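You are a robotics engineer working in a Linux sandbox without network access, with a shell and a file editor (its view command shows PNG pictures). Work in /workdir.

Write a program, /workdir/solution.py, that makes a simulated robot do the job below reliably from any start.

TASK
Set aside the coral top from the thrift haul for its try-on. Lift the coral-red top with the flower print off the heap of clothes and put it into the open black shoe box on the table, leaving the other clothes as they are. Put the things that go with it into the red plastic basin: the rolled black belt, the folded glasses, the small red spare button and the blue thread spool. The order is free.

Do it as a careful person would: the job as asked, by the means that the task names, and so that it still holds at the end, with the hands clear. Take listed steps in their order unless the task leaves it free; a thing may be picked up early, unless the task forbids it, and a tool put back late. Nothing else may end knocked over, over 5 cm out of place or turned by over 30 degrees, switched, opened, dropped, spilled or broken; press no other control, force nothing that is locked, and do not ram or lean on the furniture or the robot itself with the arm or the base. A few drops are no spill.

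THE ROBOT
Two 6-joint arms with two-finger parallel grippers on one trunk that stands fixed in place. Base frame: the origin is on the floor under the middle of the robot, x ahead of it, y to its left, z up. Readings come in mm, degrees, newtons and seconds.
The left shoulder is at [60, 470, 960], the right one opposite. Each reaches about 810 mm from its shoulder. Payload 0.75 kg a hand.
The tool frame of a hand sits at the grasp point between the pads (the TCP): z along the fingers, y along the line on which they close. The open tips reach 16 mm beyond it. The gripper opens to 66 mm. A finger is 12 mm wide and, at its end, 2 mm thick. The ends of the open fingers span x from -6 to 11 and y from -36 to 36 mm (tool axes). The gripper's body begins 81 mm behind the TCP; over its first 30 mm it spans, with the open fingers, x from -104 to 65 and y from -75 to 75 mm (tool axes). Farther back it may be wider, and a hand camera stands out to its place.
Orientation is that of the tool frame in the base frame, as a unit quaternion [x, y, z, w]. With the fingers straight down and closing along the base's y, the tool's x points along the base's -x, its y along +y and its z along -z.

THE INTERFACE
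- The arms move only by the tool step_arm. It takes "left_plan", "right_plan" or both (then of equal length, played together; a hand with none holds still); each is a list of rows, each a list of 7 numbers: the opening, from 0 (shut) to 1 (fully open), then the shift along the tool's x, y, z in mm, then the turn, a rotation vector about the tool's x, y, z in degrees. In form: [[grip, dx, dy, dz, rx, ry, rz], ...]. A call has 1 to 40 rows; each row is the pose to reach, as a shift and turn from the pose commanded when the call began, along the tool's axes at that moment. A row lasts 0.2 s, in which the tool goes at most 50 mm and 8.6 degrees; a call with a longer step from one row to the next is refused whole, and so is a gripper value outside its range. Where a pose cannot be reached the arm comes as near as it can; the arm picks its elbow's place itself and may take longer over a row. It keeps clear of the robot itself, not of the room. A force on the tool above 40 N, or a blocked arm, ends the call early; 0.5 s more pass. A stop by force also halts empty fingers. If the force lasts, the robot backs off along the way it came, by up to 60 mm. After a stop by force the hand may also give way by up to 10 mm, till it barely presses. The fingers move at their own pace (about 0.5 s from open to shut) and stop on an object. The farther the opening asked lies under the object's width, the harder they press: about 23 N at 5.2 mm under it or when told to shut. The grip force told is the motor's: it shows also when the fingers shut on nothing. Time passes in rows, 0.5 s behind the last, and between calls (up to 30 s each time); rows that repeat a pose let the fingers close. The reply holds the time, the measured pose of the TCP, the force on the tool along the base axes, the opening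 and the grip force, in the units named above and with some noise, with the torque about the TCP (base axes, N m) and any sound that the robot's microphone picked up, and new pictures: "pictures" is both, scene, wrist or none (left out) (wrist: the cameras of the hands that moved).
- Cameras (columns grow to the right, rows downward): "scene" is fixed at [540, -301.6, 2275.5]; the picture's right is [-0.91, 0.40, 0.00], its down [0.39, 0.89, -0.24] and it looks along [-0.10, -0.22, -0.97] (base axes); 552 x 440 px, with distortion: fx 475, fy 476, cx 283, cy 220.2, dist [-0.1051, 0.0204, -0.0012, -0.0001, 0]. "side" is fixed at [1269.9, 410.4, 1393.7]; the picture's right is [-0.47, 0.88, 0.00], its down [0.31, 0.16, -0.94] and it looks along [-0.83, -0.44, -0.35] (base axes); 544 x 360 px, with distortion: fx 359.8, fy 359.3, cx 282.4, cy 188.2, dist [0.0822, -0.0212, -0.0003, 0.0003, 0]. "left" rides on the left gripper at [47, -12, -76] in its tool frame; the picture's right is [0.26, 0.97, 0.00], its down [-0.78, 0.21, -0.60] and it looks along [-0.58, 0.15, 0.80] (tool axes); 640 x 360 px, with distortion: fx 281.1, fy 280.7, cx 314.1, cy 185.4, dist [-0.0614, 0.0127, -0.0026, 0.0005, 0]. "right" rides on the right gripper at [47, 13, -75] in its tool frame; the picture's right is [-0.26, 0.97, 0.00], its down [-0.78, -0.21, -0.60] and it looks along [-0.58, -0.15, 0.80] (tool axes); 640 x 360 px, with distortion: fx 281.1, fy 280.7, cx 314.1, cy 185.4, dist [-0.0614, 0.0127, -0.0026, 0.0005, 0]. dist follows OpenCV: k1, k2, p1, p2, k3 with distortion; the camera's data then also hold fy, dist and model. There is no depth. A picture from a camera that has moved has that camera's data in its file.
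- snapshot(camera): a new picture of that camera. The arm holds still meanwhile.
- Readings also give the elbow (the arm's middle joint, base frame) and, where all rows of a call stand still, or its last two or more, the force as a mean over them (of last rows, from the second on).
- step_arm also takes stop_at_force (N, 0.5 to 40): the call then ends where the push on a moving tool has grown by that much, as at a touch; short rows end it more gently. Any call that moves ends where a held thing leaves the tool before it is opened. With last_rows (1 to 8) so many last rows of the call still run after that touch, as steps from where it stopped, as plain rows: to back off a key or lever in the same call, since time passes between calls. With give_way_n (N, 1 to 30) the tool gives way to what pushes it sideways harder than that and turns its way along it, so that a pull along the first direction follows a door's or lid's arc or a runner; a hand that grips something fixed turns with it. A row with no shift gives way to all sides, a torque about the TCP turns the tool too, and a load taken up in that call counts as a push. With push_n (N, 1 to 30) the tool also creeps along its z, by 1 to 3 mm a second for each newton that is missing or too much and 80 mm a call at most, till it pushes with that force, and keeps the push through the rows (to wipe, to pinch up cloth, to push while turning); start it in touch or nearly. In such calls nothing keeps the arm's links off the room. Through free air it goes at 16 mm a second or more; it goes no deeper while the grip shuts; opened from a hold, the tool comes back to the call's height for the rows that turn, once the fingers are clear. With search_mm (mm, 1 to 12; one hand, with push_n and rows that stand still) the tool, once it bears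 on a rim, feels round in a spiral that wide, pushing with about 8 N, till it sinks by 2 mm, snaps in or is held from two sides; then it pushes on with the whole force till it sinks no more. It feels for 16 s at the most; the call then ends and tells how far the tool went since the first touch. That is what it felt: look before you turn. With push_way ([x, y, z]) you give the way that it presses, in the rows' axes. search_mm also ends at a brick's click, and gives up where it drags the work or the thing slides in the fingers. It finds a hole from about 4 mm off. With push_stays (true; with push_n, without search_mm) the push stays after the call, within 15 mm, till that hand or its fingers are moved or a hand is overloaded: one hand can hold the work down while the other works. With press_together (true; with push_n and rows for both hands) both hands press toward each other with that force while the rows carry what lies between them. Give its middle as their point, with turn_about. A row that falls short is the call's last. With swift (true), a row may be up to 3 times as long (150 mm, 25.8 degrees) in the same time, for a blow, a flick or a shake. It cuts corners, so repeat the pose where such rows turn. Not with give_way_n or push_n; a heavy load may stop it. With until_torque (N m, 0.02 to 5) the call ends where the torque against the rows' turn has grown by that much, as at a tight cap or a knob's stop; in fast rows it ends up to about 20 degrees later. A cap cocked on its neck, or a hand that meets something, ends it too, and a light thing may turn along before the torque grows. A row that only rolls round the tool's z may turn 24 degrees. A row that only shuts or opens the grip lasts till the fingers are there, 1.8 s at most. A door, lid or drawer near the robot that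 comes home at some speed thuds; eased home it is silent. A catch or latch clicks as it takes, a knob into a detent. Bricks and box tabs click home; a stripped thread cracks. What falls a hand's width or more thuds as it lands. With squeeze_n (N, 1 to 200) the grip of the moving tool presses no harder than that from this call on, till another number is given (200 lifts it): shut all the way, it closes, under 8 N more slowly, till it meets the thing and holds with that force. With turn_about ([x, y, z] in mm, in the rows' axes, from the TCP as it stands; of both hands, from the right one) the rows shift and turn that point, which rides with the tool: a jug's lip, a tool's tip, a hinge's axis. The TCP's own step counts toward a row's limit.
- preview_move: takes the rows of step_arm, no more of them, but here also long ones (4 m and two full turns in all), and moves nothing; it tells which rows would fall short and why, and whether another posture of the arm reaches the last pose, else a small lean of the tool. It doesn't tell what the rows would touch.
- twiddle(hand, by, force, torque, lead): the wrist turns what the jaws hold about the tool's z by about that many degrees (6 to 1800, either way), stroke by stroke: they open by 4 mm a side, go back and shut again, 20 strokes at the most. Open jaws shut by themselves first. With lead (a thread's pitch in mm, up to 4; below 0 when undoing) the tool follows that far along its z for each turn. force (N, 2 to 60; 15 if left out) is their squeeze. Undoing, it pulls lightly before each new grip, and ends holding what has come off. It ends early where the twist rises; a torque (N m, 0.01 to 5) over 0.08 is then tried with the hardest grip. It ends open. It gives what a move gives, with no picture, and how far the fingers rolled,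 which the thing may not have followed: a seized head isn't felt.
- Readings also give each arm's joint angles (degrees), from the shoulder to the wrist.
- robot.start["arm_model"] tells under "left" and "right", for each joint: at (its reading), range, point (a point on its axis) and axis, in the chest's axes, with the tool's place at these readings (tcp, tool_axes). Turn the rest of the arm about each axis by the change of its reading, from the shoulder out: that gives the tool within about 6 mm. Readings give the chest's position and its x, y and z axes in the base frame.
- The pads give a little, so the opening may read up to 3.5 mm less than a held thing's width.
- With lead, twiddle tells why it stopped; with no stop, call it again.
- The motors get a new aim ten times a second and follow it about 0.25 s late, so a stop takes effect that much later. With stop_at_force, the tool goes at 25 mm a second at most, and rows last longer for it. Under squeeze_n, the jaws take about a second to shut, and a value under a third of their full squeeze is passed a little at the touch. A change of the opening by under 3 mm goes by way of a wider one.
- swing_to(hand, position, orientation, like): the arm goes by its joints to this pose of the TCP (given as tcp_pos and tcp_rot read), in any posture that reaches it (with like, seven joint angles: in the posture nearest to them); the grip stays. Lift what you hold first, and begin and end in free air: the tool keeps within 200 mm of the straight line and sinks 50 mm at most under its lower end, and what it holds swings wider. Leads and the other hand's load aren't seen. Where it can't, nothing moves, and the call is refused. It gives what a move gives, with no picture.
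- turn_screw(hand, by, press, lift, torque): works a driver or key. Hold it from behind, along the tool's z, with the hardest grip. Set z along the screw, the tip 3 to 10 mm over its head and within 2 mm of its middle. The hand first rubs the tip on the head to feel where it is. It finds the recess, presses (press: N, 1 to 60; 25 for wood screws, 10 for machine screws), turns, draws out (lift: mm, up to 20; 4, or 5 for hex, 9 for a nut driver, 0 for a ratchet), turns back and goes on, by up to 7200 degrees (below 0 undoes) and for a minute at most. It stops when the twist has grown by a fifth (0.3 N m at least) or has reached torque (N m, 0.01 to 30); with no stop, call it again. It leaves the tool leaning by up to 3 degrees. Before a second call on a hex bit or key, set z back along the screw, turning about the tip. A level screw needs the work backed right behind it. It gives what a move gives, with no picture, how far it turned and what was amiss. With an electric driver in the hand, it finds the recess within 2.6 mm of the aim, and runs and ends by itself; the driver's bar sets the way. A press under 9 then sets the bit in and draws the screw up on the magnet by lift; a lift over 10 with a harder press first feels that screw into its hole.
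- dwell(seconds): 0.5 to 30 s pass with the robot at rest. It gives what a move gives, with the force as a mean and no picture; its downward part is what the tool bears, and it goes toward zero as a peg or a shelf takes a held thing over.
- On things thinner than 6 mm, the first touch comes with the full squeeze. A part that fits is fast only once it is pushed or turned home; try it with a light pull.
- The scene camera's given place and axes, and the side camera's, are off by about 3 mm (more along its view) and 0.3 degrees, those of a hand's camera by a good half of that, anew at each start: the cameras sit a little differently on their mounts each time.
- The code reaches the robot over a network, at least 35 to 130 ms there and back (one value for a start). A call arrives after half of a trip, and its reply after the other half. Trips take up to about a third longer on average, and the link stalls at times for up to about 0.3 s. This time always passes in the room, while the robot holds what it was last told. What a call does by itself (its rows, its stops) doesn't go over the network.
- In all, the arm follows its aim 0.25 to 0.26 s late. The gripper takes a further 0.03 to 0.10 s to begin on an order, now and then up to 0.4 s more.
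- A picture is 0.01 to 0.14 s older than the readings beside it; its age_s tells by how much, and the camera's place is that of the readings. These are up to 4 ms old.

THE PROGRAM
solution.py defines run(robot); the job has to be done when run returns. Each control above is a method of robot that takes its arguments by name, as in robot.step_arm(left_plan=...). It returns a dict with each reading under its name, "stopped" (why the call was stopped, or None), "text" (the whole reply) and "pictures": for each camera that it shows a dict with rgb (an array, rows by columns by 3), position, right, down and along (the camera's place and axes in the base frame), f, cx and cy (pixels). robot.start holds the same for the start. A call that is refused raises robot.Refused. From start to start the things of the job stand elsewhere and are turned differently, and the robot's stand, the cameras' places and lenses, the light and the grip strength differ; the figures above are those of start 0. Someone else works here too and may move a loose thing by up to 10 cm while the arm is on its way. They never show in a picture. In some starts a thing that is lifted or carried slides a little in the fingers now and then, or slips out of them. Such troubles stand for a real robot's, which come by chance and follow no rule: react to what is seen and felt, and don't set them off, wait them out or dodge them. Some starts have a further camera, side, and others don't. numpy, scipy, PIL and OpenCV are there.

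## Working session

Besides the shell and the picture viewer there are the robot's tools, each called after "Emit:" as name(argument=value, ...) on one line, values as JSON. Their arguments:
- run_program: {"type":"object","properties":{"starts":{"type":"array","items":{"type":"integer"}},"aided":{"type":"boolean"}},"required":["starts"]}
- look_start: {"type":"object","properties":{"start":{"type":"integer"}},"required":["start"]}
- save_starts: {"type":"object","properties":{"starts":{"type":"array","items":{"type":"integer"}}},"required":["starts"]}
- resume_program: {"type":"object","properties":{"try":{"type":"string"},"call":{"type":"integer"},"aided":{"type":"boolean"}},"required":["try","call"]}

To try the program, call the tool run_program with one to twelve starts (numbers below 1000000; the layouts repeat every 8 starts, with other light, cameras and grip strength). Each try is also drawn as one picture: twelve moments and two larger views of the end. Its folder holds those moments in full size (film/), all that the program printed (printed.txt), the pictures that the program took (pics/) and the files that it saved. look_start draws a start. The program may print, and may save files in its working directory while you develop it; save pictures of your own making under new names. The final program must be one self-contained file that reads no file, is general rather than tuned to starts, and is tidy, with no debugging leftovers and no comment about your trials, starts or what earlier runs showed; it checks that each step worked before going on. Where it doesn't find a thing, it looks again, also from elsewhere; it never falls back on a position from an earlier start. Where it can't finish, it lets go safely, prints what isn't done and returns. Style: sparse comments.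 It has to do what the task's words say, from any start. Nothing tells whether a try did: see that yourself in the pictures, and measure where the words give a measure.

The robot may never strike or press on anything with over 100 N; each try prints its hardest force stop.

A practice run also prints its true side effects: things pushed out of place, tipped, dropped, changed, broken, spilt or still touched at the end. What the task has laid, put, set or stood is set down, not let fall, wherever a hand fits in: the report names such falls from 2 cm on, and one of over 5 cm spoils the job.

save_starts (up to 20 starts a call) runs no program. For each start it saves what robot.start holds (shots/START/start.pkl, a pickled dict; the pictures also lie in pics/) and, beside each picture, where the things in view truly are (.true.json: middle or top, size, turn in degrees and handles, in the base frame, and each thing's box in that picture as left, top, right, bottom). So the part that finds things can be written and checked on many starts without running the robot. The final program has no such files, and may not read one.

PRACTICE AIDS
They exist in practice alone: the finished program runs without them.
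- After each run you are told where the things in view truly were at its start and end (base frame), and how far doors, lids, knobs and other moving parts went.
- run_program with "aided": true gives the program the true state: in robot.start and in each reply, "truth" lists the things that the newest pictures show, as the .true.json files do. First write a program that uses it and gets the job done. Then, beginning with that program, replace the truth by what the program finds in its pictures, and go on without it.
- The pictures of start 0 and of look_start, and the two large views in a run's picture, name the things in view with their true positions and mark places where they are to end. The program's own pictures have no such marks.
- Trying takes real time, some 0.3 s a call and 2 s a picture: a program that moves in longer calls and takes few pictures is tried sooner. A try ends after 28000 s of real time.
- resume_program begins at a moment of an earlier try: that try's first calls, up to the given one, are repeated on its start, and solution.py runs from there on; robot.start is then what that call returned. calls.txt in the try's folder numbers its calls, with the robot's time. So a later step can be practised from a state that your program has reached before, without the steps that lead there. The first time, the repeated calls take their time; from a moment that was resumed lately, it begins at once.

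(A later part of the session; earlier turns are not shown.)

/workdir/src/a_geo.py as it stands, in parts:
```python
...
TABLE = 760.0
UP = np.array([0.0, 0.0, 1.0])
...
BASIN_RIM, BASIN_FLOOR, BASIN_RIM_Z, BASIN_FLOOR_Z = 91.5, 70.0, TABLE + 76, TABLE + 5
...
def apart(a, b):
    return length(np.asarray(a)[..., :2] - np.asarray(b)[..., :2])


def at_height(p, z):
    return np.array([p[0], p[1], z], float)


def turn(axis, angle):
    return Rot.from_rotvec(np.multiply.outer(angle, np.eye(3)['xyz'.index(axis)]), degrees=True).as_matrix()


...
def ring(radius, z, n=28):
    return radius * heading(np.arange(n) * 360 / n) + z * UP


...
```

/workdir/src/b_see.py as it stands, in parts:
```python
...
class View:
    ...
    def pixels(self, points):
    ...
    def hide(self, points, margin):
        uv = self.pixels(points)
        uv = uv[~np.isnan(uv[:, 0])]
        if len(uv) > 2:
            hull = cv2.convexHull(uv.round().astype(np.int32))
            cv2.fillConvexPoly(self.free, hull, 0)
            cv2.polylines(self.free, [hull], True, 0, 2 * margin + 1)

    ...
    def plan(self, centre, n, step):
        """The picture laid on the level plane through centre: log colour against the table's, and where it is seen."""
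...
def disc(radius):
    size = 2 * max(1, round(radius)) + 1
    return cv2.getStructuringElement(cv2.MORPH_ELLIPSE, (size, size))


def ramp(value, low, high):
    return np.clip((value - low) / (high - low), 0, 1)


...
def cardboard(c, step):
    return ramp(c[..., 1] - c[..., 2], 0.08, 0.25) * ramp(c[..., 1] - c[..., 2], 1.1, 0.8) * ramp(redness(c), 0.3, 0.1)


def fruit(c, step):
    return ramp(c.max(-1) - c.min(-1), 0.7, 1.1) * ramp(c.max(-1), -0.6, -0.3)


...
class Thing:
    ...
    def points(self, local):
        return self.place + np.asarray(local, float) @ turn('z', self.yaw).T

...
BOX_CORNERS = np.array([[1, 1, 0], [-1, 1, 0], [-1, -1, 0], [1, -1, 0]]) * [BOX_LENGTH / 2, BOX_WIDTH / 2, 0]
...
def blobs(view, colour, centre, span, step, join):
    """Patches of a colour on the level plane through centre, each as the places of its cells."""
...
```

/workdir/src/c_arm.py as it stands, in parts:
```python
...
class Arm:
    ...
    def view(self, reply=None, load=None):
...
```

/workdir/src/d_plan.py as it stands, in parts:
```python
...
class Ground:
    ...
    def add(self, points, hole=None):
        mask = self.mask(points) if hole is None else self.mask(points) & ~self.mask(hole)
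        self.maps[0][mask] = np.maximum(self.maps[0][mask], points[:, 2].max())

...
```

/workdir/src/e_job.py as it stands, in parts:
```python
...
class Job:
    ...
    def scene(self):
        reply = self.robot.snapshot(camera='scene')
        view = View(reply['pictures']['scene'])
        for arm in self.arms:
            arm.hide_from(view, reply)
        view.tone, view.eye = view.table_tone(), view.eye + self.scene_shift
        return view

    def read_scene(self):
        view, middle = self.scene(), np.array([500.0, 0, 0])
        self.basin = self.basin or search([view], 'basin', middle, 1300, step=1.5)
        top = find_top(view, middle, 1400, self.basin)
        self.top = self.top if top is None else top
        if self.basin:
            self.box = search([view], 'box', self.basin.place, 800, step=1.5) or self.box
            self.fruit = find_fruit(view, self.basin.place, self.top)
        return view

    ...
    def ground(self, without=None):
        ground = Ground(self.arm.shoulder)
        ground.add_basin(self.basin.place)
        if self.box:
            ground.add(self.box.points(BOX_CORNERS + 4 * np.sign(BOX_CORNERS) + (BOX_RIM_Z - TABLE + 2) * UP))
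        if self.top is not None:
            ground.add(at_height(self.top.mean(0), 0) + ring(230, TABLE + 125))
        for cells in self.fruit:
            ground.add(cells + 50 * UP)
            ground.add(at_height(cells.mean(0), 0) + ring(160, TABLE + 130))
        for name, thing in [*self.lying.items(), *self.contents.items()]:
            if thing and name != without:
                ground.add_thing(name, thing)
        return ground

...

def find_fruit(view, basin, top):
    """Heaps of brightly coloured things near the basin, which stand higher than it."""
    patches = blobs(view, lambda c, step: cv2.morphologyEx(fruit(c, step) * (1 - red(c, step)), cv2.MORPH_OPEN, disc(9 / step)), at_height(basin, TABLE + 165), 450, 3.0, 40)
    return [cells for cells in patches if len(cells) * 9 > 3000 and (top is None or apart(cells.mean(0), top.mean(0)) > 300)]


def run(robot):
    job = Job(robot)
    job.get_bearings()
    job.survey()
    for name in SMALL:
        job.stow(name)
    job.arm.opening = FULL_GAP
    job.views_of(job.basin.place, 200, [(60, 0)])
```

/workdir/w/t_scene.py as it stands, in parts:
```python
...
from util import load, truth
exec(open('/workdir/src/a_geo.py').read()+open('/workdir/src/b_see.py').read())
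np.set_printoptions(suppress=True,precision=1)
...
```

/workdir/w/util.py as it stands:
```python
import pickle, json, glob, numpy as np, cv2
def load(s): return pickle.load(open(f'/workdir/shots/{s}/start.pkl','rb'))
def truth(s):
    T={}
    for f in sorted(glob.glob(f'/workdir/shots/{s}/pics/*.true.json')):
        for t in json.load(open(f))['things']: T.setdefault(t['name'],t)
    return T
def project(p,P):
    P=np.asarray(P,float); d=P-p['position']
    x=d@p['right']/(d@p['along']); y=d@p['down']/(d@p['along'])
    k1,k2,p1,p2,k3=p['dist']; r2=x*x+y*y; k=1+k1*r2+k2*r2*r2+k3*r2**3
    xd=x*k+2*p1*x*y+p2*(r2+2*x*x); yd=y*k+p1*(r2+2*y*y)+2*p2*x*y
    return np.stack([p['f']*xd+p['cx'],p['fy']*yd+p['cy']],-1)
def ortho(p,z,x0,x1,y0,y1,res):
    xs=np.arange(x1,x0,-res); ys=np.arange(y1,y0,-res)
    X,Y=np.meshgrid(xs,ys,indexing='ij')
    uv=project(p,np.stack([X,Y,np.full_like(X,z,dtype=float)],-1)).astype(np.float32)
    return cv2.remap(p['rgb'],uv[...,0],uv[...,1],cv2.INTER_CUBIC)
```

```bash
cd /workdir && python3 - <<'EOF'
s=open('/workdir/src/e_job.py').read()
a=s.index("def find_fruit"); b=s.index("def run(robot)")
s=s[:a]+'''def find_fruit(view, basin, top):
    """Heaps of brightly coloured things near the basin, which stand higher than it."""
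    view.hide(basin + ring(BASIN_RIM + 4, 76), 1)
    patches = blobs(view, fruit, at_height(basin, TABLE + 140), 480, 3.0, 24)
    return [cells for cells in patches if len(cells) * 9 > 5000 and (top is None or apart(cells.mean(0), top.mean(0)) > 300)]


'''+s[b:]
s=s.replace("self.fruit = find_fruit(view, self.basin.place, self.top)","self.fruit = find_fruit(self.scene(), self.basin.place, self.top)")
s=s.replace("ground.add(cells + 50 * UP)","ground.add(cells + 60 * UP)")
s=s.replace("ring(160, TABLE + 130)","ring(152, TABLE + 122)")
open('/workdir/src/e_job.py','w').write(s)
s=open('/workdir/src/b_see.py').read()
s=s.replace("    return ramp(c.max(-1) - c.min(-1), 0.7, 1.1) * ramp(c.max(-1), -0.6, -0.3)","    return cv2.morphologyEx(ramp(c.max(-1) - c.min(-1), 0.6, 1.0) * ramp(c.max(-1), -0.9, -0.6), cv2.MORPH_OPEN, disc(9 / step))")
open('/workdir/src/b_see.py','w').write(s)
EOF
cat > w/t_fruit.py <<'EOF'
import sys,time; sys.path.insert(0,'/workdir/w')
from util import load, truth
exec(''.join(open('/workdir/src/'+f).read() for f in('a_geo.py','b_see.py','c_arm.py','d_plan.py','e_job.py')))
np.set_printoptions(suppress=True,precision=0,linewidth=200)
class Rb:
    def snapshot(s,camera): return s.start
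ims=[]; o=[]
for s in range(40):
    rb=Rb(); rb.start=load(s); T=truth(s); j=Job(rb); j.read_scene(); Q=turn('z',T['red plastic basin']['yaw']+90)
    o.append(f"{s}:"+''.join(f"{((c.mean(0)-j.basin.place)@Q)[:2]}{len(c)*9//1000}" for c in j.fruit)+f" b{apart(j.box.place,T['shoe box']['centre']):.0f} t{apart(j.top.mean(0),T['coral print fleece top']['centre']):.0f}")
    if s<6:
        v=j.scene(); im=v.rgb[...,::-1].astype(np.uint8).copy()
        for c in j.fruit:
            cv2.polylines(im,[v.pixels(at_height(c.mean(0),0)+ring(152,882)).round().astype(np.int32)],True,(0,255,0),1)
            cv2.polylines(im,[cv2.convexHull(v.pixels(c).round().astype(np.int32))],True,(255,0,0),1)
        cv2.polylines(im,[v.pixels(j.top).round().astype(np.int32)],True,(255,255,0),1)
        cv2.polylines(im,[v.pixels(j.box.points(BOX_CORNERS+120*UP)).round().astype(np.int32)],True,(255,0,255),1)
        ims.append(im)
print(' | '.join(o))
cv2.imwrite('/workdir/w/a.png',np.vstack([np.hstack(ims[:3]),np.hstack(ims[3:])]))
EOF
python3 w/t_fruit.py
```

```text
0:[245. -71.]26 b12 t21 | 1:[240. -67.]21 b11 t19 | 2:[245. -73.]27 b6 t27 | 3:[242. -78.]28 b11 t11 | 4:[247. -68.]22 b11 t24 | 5:[244. -70.]25 b4 t24 | 6:[258. -72.]19 b4 t27 | 7:[243. -69.]30 b5 t13 | 8:[244. -73.]26 b12 t21 | 9:[243. -72.]25 b11 t22 | 10:[239. -75.]25 b12 t26 | 11:[245. -69.]22 b5 t23 | 12:[245. -79.]27 b6 t24 | 13:[248. -72.]23 b8 t18 | 14:[245. -73.]27 b4 t17 | 15:[242. -72.]26 b6 t34 | 16:[246. -72.]25 b6 t28 | 17:[245. -74.]25 b8 t20 | 18:[243. -73.]26 b9 t25 | 19:[245. -73.]25 b7 t20 | 20:[246. -74.]23 b4 t24 | 21:[244. -73.]28 b9 t24 | 22:[242. -75.]25 b10 t26 | 23:[224. -89.]14 b11 t15 | 24:[243. -78.]28 b5 t26 | 25:[253. -69.]23 b2 t19 | 26:[220. -83.]15 b14 t36 | 27:[251. -62.]24 b11 t32 | 28:[ 261.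 -155.]6[248. -23.]13 b88 t17 | 29:[243. -72.]24 b11 t16 | 30:[248. -70.]22 b10 t33 | 31:[244. -74.]26 b6 t14 | 32:[242. -70.]24 b6 t23 | 33:[249. -73.]20 b3 t21 | 34:[227. -93.]15 b11 t20 | 35:[241. -77.]30 b4 t16 | 36:[246. -75.]25 b4 t21 | 37:[248. -71.]23 b9 t27 | 38:[243. -73.]26 b5 t24 | 39:[239. -73.]20 b6 t29
```

View /workdir/w/a.png

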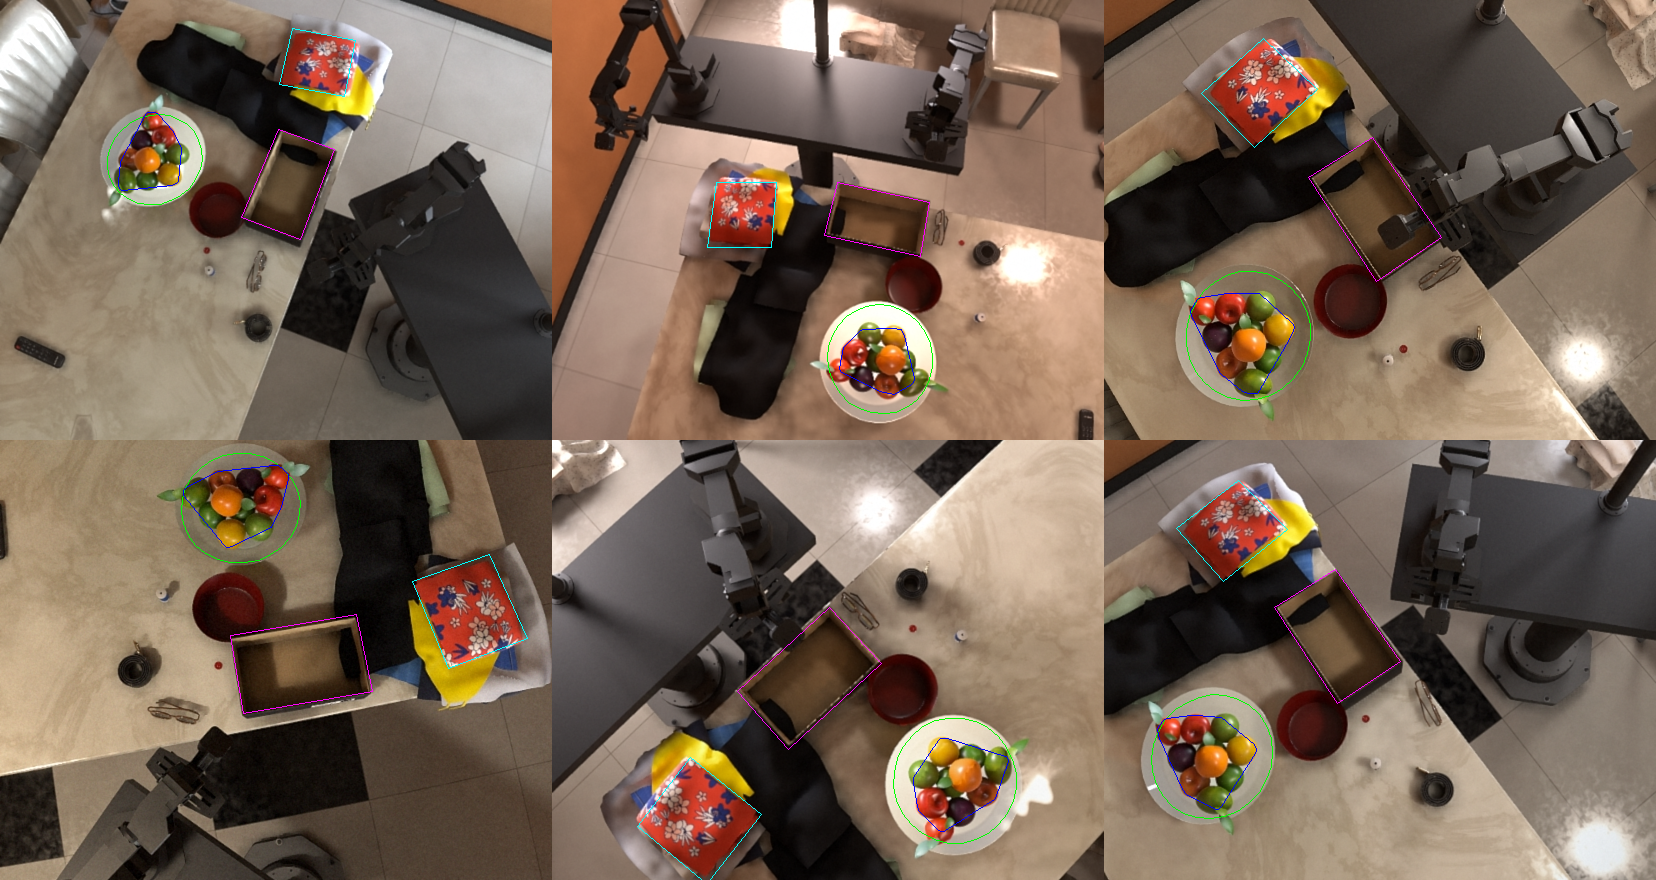

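```bash
cd /workdir && cat > w/t_box.py <<'EOF'
import sys,time; sys.path.insert(0,'/workdir/w')
from util import load, truth
exec(''.join(open('/workdir/src/'+f).read() for f in('a_geo.py','b_see.py','c_arm.py','d_plan.py','e_job.py')))
np.set_printoptions(suppress=True,precision=2,linewidth=200)
class Rb:
    def snapshot(s,camera): return s.start
A=[];B=[]
for s in (28,12,30,14):
    rb=Rb(); rb.start=load(s); T=truth(s); j=Job(rb); v=j.scene(); t=T['shoe box']
    c,seen=v.plan(at_height(t['centre'],880),160,1.5)
    A.append(np.clip(np.exp(c)*170,0,255)[...,::-1]); B.append(np.stack([cardboard(c,1.5)*255*seen]*3,-1))
    for uv in ([0,0],[0,85],[0,-85],[0,110],[0,-110],[145,0],[-145,0],[170,0]):
        q=(turn('z',t['yaw'])@[*uv,0])/1.5+160; print(c[int(q[1])-2:int(q[1])+3,int(q[0])-2:int(q[0])+3].mean((0,1)),end='')
    print()
cv2.imwrite('/workdir/w/a.png',np.vstack([np.hstack(A),np.hstack(B)]).astype(np.uint8))
EOF
python3 w/t_box.py
```

```text
[-0.31 -0.42 -0.58][-0.36 -0.45 -0.59][-0.85 -1.08 -1.34][-1.54 -1.77 -1.97][-0.03  0.04  0.17][-0.9  -0.98 -1.06][-0.54 -0.63 -0.67][-1.89 -1.91 -1.8 ]
[-0.25 -0.39 -0.57][-0.3  -0.38 -0.46][-0.8  -1.12 -1.6 ][-0.91 -1.07 -1.22][-0.9  -0.84 -0.74][-1.29 -1.4  -1.38][-0.25 -0.41 -0.61][-1.92 -1.89 -1.69]
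[-0.32 -0.47 -0.71][0.11 0.12 0.02][-0.79 -0.84 -0.79][-0.35 -0.51 -0.63][-0.46 -0.43 -0.37][-0.24 -0.39 -0.55][-0.99 -1.25 -1.76][-1.36 -1.26 -1.08]
[-0.3  -0.48 -0.74][0.36 0.31 0.23][-1.05 -1.32 -1.78][-0.62 -0.79 -0.97][-0.27 -0.28 -0.28][-0.24 -0.42 -0.7 ][-1.16 -1.47 -1.99][-1.73 -1.67 -1.49]
```

View /workdir/w/a.png

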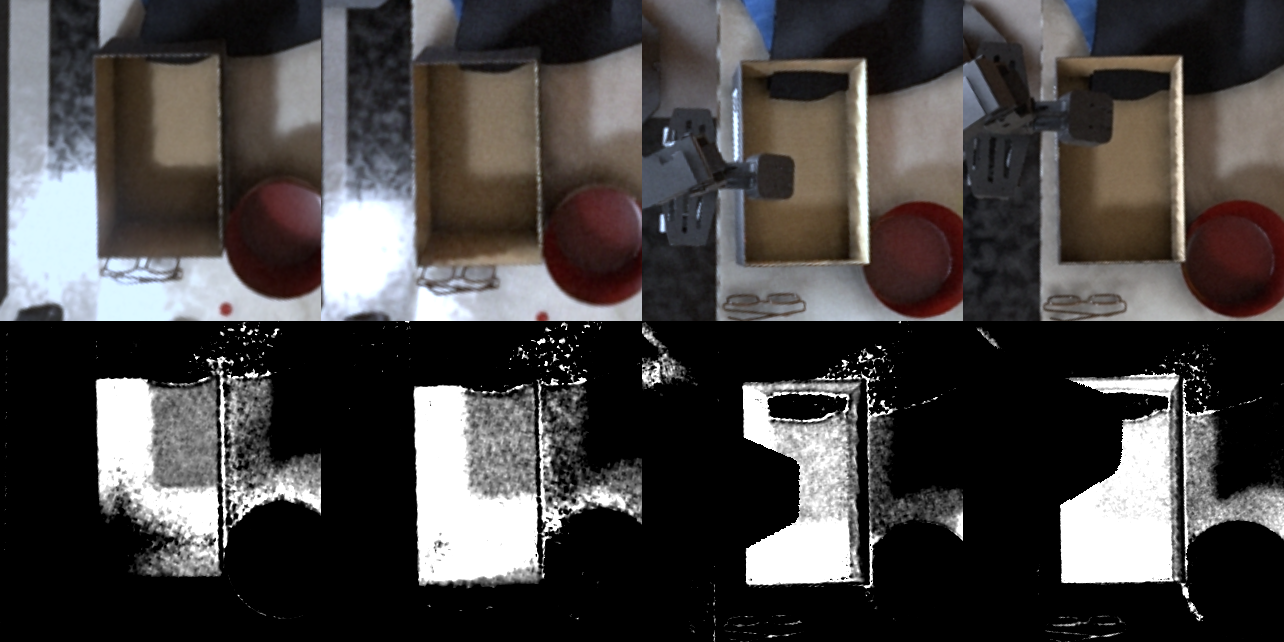

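```bash
cd /workdir && ls && wc -l src/*.py && cat src/a_geo.py && cat src/b_see.py
```

```text
__pycache__
build.sh
pics
runs
shots
solution.py
src
start0
w
   88 src/a_geo.py
  251 src/b_see.py
  234 src/c_arm.py
  134 src/d_plan.py
   41 src/dbg.py
  355 src/e_job.py
   20 src/p_survey.py
 1123 total
"""Puts the belt, button, spool and glasses into the basin, then the coral top into the shoe box."""
from dataclasses import dataclass, replace

import cv2
import numpy as np
from scipy.optimize import least_squares
from scipy.spatial.transform import Rotation as Rot

TABLE = 760.0
UP = np.array([0.0, 0.0, 1.0])
FULL_GAP, TIP = 66.0, 16.0
BASIN_RIM, BASIN_FLOOR, BASIN_RIM_Z, BASIN_FLOOR_Z = 91.5, 70.0, TABLE + 76, TABLE + 5
BOX_LENGTH, BOX_WIDTH, BOX_RIM_Z, BOX_FLOOR_Z = 311.0, 191.0, TABLE + 120, TABLE + 9
BELT_OUTER, BELT_HOLE, BELT_HEIGHT = 40.5, 23.0, 38.0


class Trouble(Exception):
    pass


# ---------------------------------------------------------------- geometry

def heading(angle):
    a = np.radians(angle)
    return np.stack([np.cos(a), np.sin(a), 0 * a], -1)


def bearing(v):
    return np.degrees(np.arctan2(v[..., 1], v[..., 0]))


def wrap(angle):
    return (angle + 180) % 360 - 180


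def length(v):
    return np.linalg.norm(v, axis=-1)


def apart(a, b):
    return length(np.asarray(a)[..., :2] - np.asarray(b)[..., :2])


def at_height(p, z):
    return np.array([p[0], p[1], z], float)


def turn(axis, angle):
    return Rot.from_rotvec(np.multiply.outer(angle, np.eye(3)['xyz'.index(axis)]), degrees=True).as_matrix()


def hand_frame(yaw, lean=0.0, side=0.0):
    """Fingers down, closing across yaw, leaning toward yaw and to its left."""
    return turn('z', yaw) @ turn('y', -lean) @ turn('x', side) @ np.diag([-1.0, 1.0, -1.0])


def ring(radius, z, n=28):
    return radius * heading(np.arange(n) * 360 / n) + z * UP


def drum(radius, low, high):
    return np.vstack([ring(radius, low), ring(radius, high)])


def finger_points(gap, sign, steps):
    tip = np.array([[-3.5, 0, TIP], [8.5, 0, TIP], [-3.5, 2.5, TIP], [8.5, 2.5, TIP]])
    knee = np.array([[-19, 0, -43], [23.6, 3, -43], [-19, 29, -43], [23.6, 29, -43]])
    root = np.array([[-22, 0, -74], [24, 3, -74], [-22, 30, -74], [24, 30, -74]])
    points = np.vstack([*np.linspace(tip, knee, steps), *np.linspace(knee, root, steps // 2 + 1)[1:]])
    return (points + [0, gap / 2, 0]) * [1, sign, 1]


def slab(x0, x1, y0, y1, z):
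    return np.array([[x, y, z] for x in np.linspace(x0, x1, int((x1 - x0) / 16) + 2) for y in np.linspace(y0, y1, int((y1 - y0) / 16) + 2)])


HAND_BODY = np.vstack([slab(-25, 25, -75, 75, -81), slab(-112, -40, -25, 25, -90), slab(-112, -112, -25, 25, -140),
                       slab(25, 65, -35, 35, -72), slab(65, 65, -35, 35, -120), ring(45, -200, 12)])


def hand_points(gap):
    """Points on the outside of the hand, in tool axes."""
    return np.vstack([finger_points(gap, 1, 9), finger_points(gap, -1, 9), HAND_BODY])


def carried(p, R, points):
    return p[..., None, :] + points @ np.swapaxes(R, -1, -2)


# ---------------------------------------------------------------- seeing

class View:
    """A picture, the place of its camera and the pixels that the robot leaves free."""

    def __init__(self, pic):
        self.rgb = pic['rgb'].astype(np.float32)
        self.eye = np.array(pic['position'], float)
        self.axes = np.array([pic['right'], pic['down'], pic['along']], float)
        self.lens = np.array([[pic['f'], 0, pic['cx']], [0, pic.get('fy', pic['f']), pic['cy']], [0, 0, 1]])
        self.dist = np.array(pic.get('dist', np.zeros(5)), float)
        self.free = np.ones(self.rgb.shape[:2], np.uint8)
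        self.tone = None

    def pixels(self, points):
        d = (points - self.eye) @ self.axes.T
        x, y = (d[..., i] / np.maximum(d[..., 2], 1e-3) for i in (0, 1))
        r2 = x * x + y * y
        k1, k2, p1, p2, k3 = self.dist
        k = 1 + r2 * (k1 + r2 * (k2 + r2 * k3))
        u = self.lens[0, 0] * (x * k + 2 * p1 * x * y + p2 * (r2 + 2 * x * x)) + self.lens[0, 2]
        v = self.lens[1, 1] * (y * k + 2 * p2 * x * y + p1 * (r2 + 2 * y * y)) + self.lens[1, 2]
        return np.where((r2 < 4)[..., None], np.stack([u, v], -1), np.nan)

    def hide(self, points, margin):
        uv = self.pixels(points)
        uv = uv[~np.isnan(uv[:, 0])]
        if len(uv) > 2:
            hull = cv2.convexHull(uv.round().astype(np.int32))
            cv2.fillConvexPoly(self.free, hull, 0)
            cv2.polylines(self.free, [hull], True, 0, 2 * margin + 1)

    def table_tone(self):
        colours = self.rgb[self.free > 0][::5]
        return np.median(colours[colours.min(1) >= np.median(colours.min(1))], 0)

    def plan(self, centre, n, step):
        """The picture laid on the level plane through centre: log colour against the table's, and where it is seen."""
        offsets = np.arange(-n, n + 1) * step
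        points = centre + np.stack([*np.meshgrid(offsets, offsets), np.zeros((2 * n + 1,) * 2)], -1)
        uv = np.nan_to_num(self.pixels(points), nan=-9).astype(np.float32)
        rgb = cv2.remap(self.rgb, uv, None, cv2.INTER_LINEAR, borderMode=cv2.BORDER_REPLICATE)
        seen = cv2.remap(self.free, uv, None, cv2.INTER_NEAREST) * (apart(points, self.eye) < 3 * (self.eye[2] - centre[2]))
        return np.log((rgb + 4) / (self.tone + 4)).astype(np.float32), seen.astype(np.float32)


def disc(radius):
    size = 2 * max(1, round(radius)) + 1
    return cv2.getStructuringElement(cv2.MORPH_ELLIPSE, (size, size))


def ramp(value, low, high):
    return np.clip((value - low) / (high - low), 0, 1)


def redness(c):
    return c[..., 0] - c[..., 1] - np.maximum(c[..., 1] - c[..., 2], 0)


def red(c, step):
    return ramp(redness(c), 0.25, 0.65)


def coral(c, step):
    return ramp(redness(c), 0.45, 0.85) * ramp(c[..., 0], -1.0, -0.6)


def blue(c, step):
    return ramp(c[..., 2] - c[..., 0], 0.6, 1.2) * ramp(c[..., 2], -1.0, -0.6)


def black(c, step):
    return ramp(-c[..., 0], 0.6, 1.1) * ramp(c[..., 2] - c[..., 0], -0.45, -0.1)


def cardboard(c, step):
    return ramp(c[..., 1] - c[..., 2], 0.08, 0.25) * ramp(c[..., 1] - c[..., 2], 1.1, 0.8) * ramp(redness(c), 0.3, 0.1)


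def fruit(c, step):
    return cv2.morphologyEx(ramp(c.max(-1) - c.min(-1), 0.6, 1.0) * ramp(c.max(-1), -0.9, -0.6), cv2.MORPH_OPEN, disc(9 / step))


def wire(c, step):
    shade = np.ascontiguousarray(c[..., 2])
    return ramp(cv2.morphologyEx(shade, cv2.MORPH_BLACKHAT, disc(5 / step)), 0.15, 0.6) * ramp(c[..., 0] - c[..., 2], 0.05, 0.3)


@dataclass
class Shape:
    """How a thing looks in one way of lying: convex parts with or without its colour, or wires."""
    pose: str
    colour: object
    level: float
    reach: float
    parts: tuple = ()
    wires: tuple = ()
    period: float = 0
    band: float = 6

    def kernel(self, eye, place, yaw, step):
        n = int(self.reach / step)
        centre, spin = at_height(place, TABLE), turn('z', yaw)

        def cast(points):
            p = centre + points @ spin.T
            flat = eye + (p - eye) * ((eye[2] - TABLE - self.level) / (eye[2] - p[:, 2]))[:, None]
            return np.round(16 * ((flat - centre)[:, :2] / step + n)).astype(np.int32)

        body = np.zeros((2 * n + 1,) * 2, np.uint8)
        for points, value in sorted(self.parts, key=lambda part: -length(centre + spin @ part[0].mean(0) - eye)):
            cv2.fillConvexPoly(body, cv2.convexHull(cast(points)), value, shift=4)
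        for points in self.wires:
            cv2.polylines(body, [cast(points)], False, 1, max(1, round(3 / step)), shift=4)
        inside = (body - cv2.erode(body, disc(self.band / step))).astype(np.float32)
        outside = (cv2.dilate(body, disc(self.band / step)) - body).astype(np.float32)
        least = 60 / step ** 2
        return cv2.GaussianBlur(inside / max(inside.sum(), least) - outside / max(outside.sum(), least), (0, 0), 0.7)


@dataclass
class Thing:
    shape: Shape
    place: np.ndarray
    yaw: float = 0.0
    score: float = 0.0
    seen: float = 0.0
    tail: tuple = ()

    def points(self, local):
        return self.place + np.asarray(local, float) @ turn('z', self.yaw).T

    def body(self):
        """Points on the thing, in its own axes."""
        lines = [np.linspace(a, b, int(length(b - a) / 6) + 2)[1:] for w in self.shape.wires + self.tail for a, b in zip(w, w[1:])]
        return np.vstack([points for points, _ in self.shape.parts] + [line - 2 * UP for line in lines])


def on_its_side(points, middle, radius):
    return (points - middle * UP) @ turn('y', 90.0).T + radius * UP


def glasses_wires():
    a = np.linspace(0, 2 * np.pi, 25)
    u, b = (np.sign(f) * np.abs(f) ** 0.7 for f in (np.cos(a), np.sin(a)))
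    rims = [np.c_[side + 25.2 * u, -15.5 + 6 * b, 20.4 + 17.7 * b] for side in (-32.8, 32.8)]
    rest = ([[-8, -13, 29], [8, -13, 29]],
            [[-57, -12, 30], [-64.6, -8.4, 31], [-62, -1.9, 29], [25.6, 11.2, 24], [50, 9, 10]],
            [[57, -12, 30], [65.7, -8, 31], [64.4, 5.6, 25], [-34.6, 18.2, 19], [-52.6, 14, 6]])
    return rims + [np.array(w, float) for w in rest]


def glasses_shape(pose, roll):
    wires = [w @ turn('x', roll).T for w in glasses_wires()]
    every = np.vstack(wires)
    middle = (every.min(0) + every.max(0)) / 2
    wires = tuple(w - at_height(middle, every[:, 2].min() - 2) for w in wires)
    return Shape(pose, wire, 22, 105, wires=wires, period=360, band=4)


SPOOL_PARTS = ((drum(14, 0, 4), 0), (drum(12.5, 4, 39), 1), (drum(14, 39, 43), 0))
BOX_CORNERS = np.array([[1, 1, 0], [-1, 1, 0], [-1, -1, 0], [1, -1, 0]]) * [BOX_LENGTH / 2, BOX_WIDTH / 2, 0]
BUCKLE = np.array([[39.8, -13.5, 2], [73, 0, 2], [73, 0, 36], [39.8, -13.5, 36]])
SHAPES = {
    'basin': [Shape('flat', red, 70, 170, ((np.vstack([ring(BASIN_RIM, 76, 48), ring(BASIN_FLOOR + 2, 0, 48)]), 1),), band=8)],
    'box': [Shape('flat', cardboard, 120, 200, ((BOX_CORNERS + 120 * UP, 1),), period=180, band=8)],
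    'button': [Shape('flat', red, 3, 30, ((drum(11, 0, 4), 1),))],
    'spool': [Shape('flat', blue, 22, 55, SPOOL_PARTS),
              Shape('rolling', blue, 14, 55, tuple((on_its_side(p, 21.5, 14), v) for p, v in SPOOL_PARTS), period=180)],
    'belt': [Shape('flat', black, 25, 95, ((drum(BELT_OUTER, 0, BELT_HEIGHT), 1),), band=8),
             Shape('rolling', black, 40, 110, ((on_its_side(drum(BELT_OUTER, 0, BELT_HEIGHT), 19, BELT_OUTER), 1),), period=180, band=8)],
    'glasses': [glasses_shape('flat', 0), glasses_shape('turned', 180), glasses_shape('face', 108), glasses_shape('back', -75)],
    'buckle': [Shape(pose, wire, 20, 110, wires=(BUCKLE * [1, s, 1],), period=360, band=4) for pose, s in (('flat', 1), ('turned', -1))],
}


def summit(row, i):
    if not 0 < i < len(row) - 1:
        return i
    return i + 0.5 * (row[i - 1] - row[i + 1]) / min(row[i - 1] - 2 * row[i] + row[i + 1], -1e-9)


def slide(views, shape, near, span, yaws, step):
    """Slides a shape over the views; the score is its colour inside its outline less that outside."""
    m, n = int(span / step), int(shape.reach / step)
    layers = []
    for view in views:
        colours, seen = view.plan(at_height(near, TABLE + shape.level), m + n, step)
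        if seen.any():
            layers.append((view.eye, ((shape.colour(colours, step) - (0 if shape.wires else 0.5)) * seen).astype(np.float32), seen))
    best, top = Thing(shape, at_height(near, TABLE)), -np.inf
    for yaw in yaws if layers else ():
        kernels = [shape.kernel(eye, near, yaw, step) for eye, _, _ in layers]
        fit = sum(cv2.matchTemplate(layer[1], k, cv2.TM_CCORR) for layer, k in zip(layers, kernels))
        row, col = np.unravel_index(fit.argmax(), fit.shape)
        if fit[row, col] > top:
            top = fit[row, col]
            seen = sum((layer[2][row:row + len(k), col:col + len(k)] * abs(k)).sum() / abs(k).sum().clip(1e-6) for layer, k in zip(layers, kernels))
            shift = step * np.array([summit(fit[row], col) - m, summit(fit[:, col], row) - m, 0])
            best = Thing(shape, at_height(near, TABLE) + shift, yaw, top / max(seen, 0.5), seen)
    return best


def locate(views, name, near, span, step=1.0):
    """The best fit of a thing within span of a place; its usual way of lying wins a close call."""
    fits = []
    for shape in SHAPES[name]:
        fit = slide(views, shape, near, span, np.arange(0, shape.period or 1, 7.5), 2 * step)
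        if span > 30:
            fit = slide(views, shape, fit.place, 16 * step, fit.yaw + np.arange(-10, 11, 5) if shape.period else [0], 2 * step)
        fit = slide(views, shape, fit.place, 5 * step, fit.yaw + np.arange(-6, 7, 1.5) if shape.period else [0], step)
        fits.append(fit)
        if fit.score > GOOD[name][1]:
            break
    return max(fits, key=lambda fit: fit.score + 0.05 * (fit.shape.pose == 'flat'))


# Scores from which a fit counts, and from which no other way of lying need be tried; area of the colour in mm^2.
GOOD = {'basin': (0.3, 0), 'box': (0.25, 0), 'button': (0.35, 0), 'spool': (0.3, 0.6), 'belt': (0.45, 0.7),
        'glasses': (0.25, 0.5), 'buckle': (0.1, 1)}
AREA = {'basin': (9000, 45000), 'box': (15000, 110000), 'button': (100, 900), 'spool': (60, 2200), 'belt': (2200, 11000), 'glasses': (700, 9000)}


def blobs(view, colour, centre, span, step, join):
    """Patches of a colour on the level plane through centre, each as the places of its cells."""
    n = int(span / step)
    colours, seen = view.plan(centre, n, step)
    mask = cv2.morphologyEx((colour(colours, step) * seen > 0.5).astype(np.uint8), cv2.MORPH_CLOSE, disc(join / step))
    count, labels, stats, _ = cv2.connectedComponentsWithStats(mask)
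    found = []
    for i in range(1, count):
        x, y, w, h, area = stats[i]
        if area * step ** 2 >= 50:
            rows, cols = np.nonzero(labels[y:y + h, x:x + w] == i)
            found.append(centre + step * np.c_[cols + x - n, rows + y - n, 0 * rows])
    return found


def search(views, name, centre, span, allowed=lambda place: True, step=1.0):
    """The best fit of a thing among all patches of its colour and size, or None."""
    shape, tried, fits = SHAPES[name][0], [], []
    for view in views:
        for cells in blobs(view, shape.colour, at_height(centre, TABLE + shape.level), span, 2 * step, 8 if shape.wires else 3):
            place = cells.mean(0)
            if AREA[name][0] < len(cells) * 4 * step ** 2 < AREA[name][1] and allowed(place) and all(apart(place, p) > 0.25 * shape.reach for p in tried):
                tried.append(place)
                fits.append(locate(views, name, place, 0.6 * shape.reach, step))
    fits = [fit for fit in fits if fit.score > GOOD[name][0] and allowed(fit.place)]
    return max(fits, key=lambda fit: fit.score * min(fit.seen, 2) ** 0.5, default=None)
```

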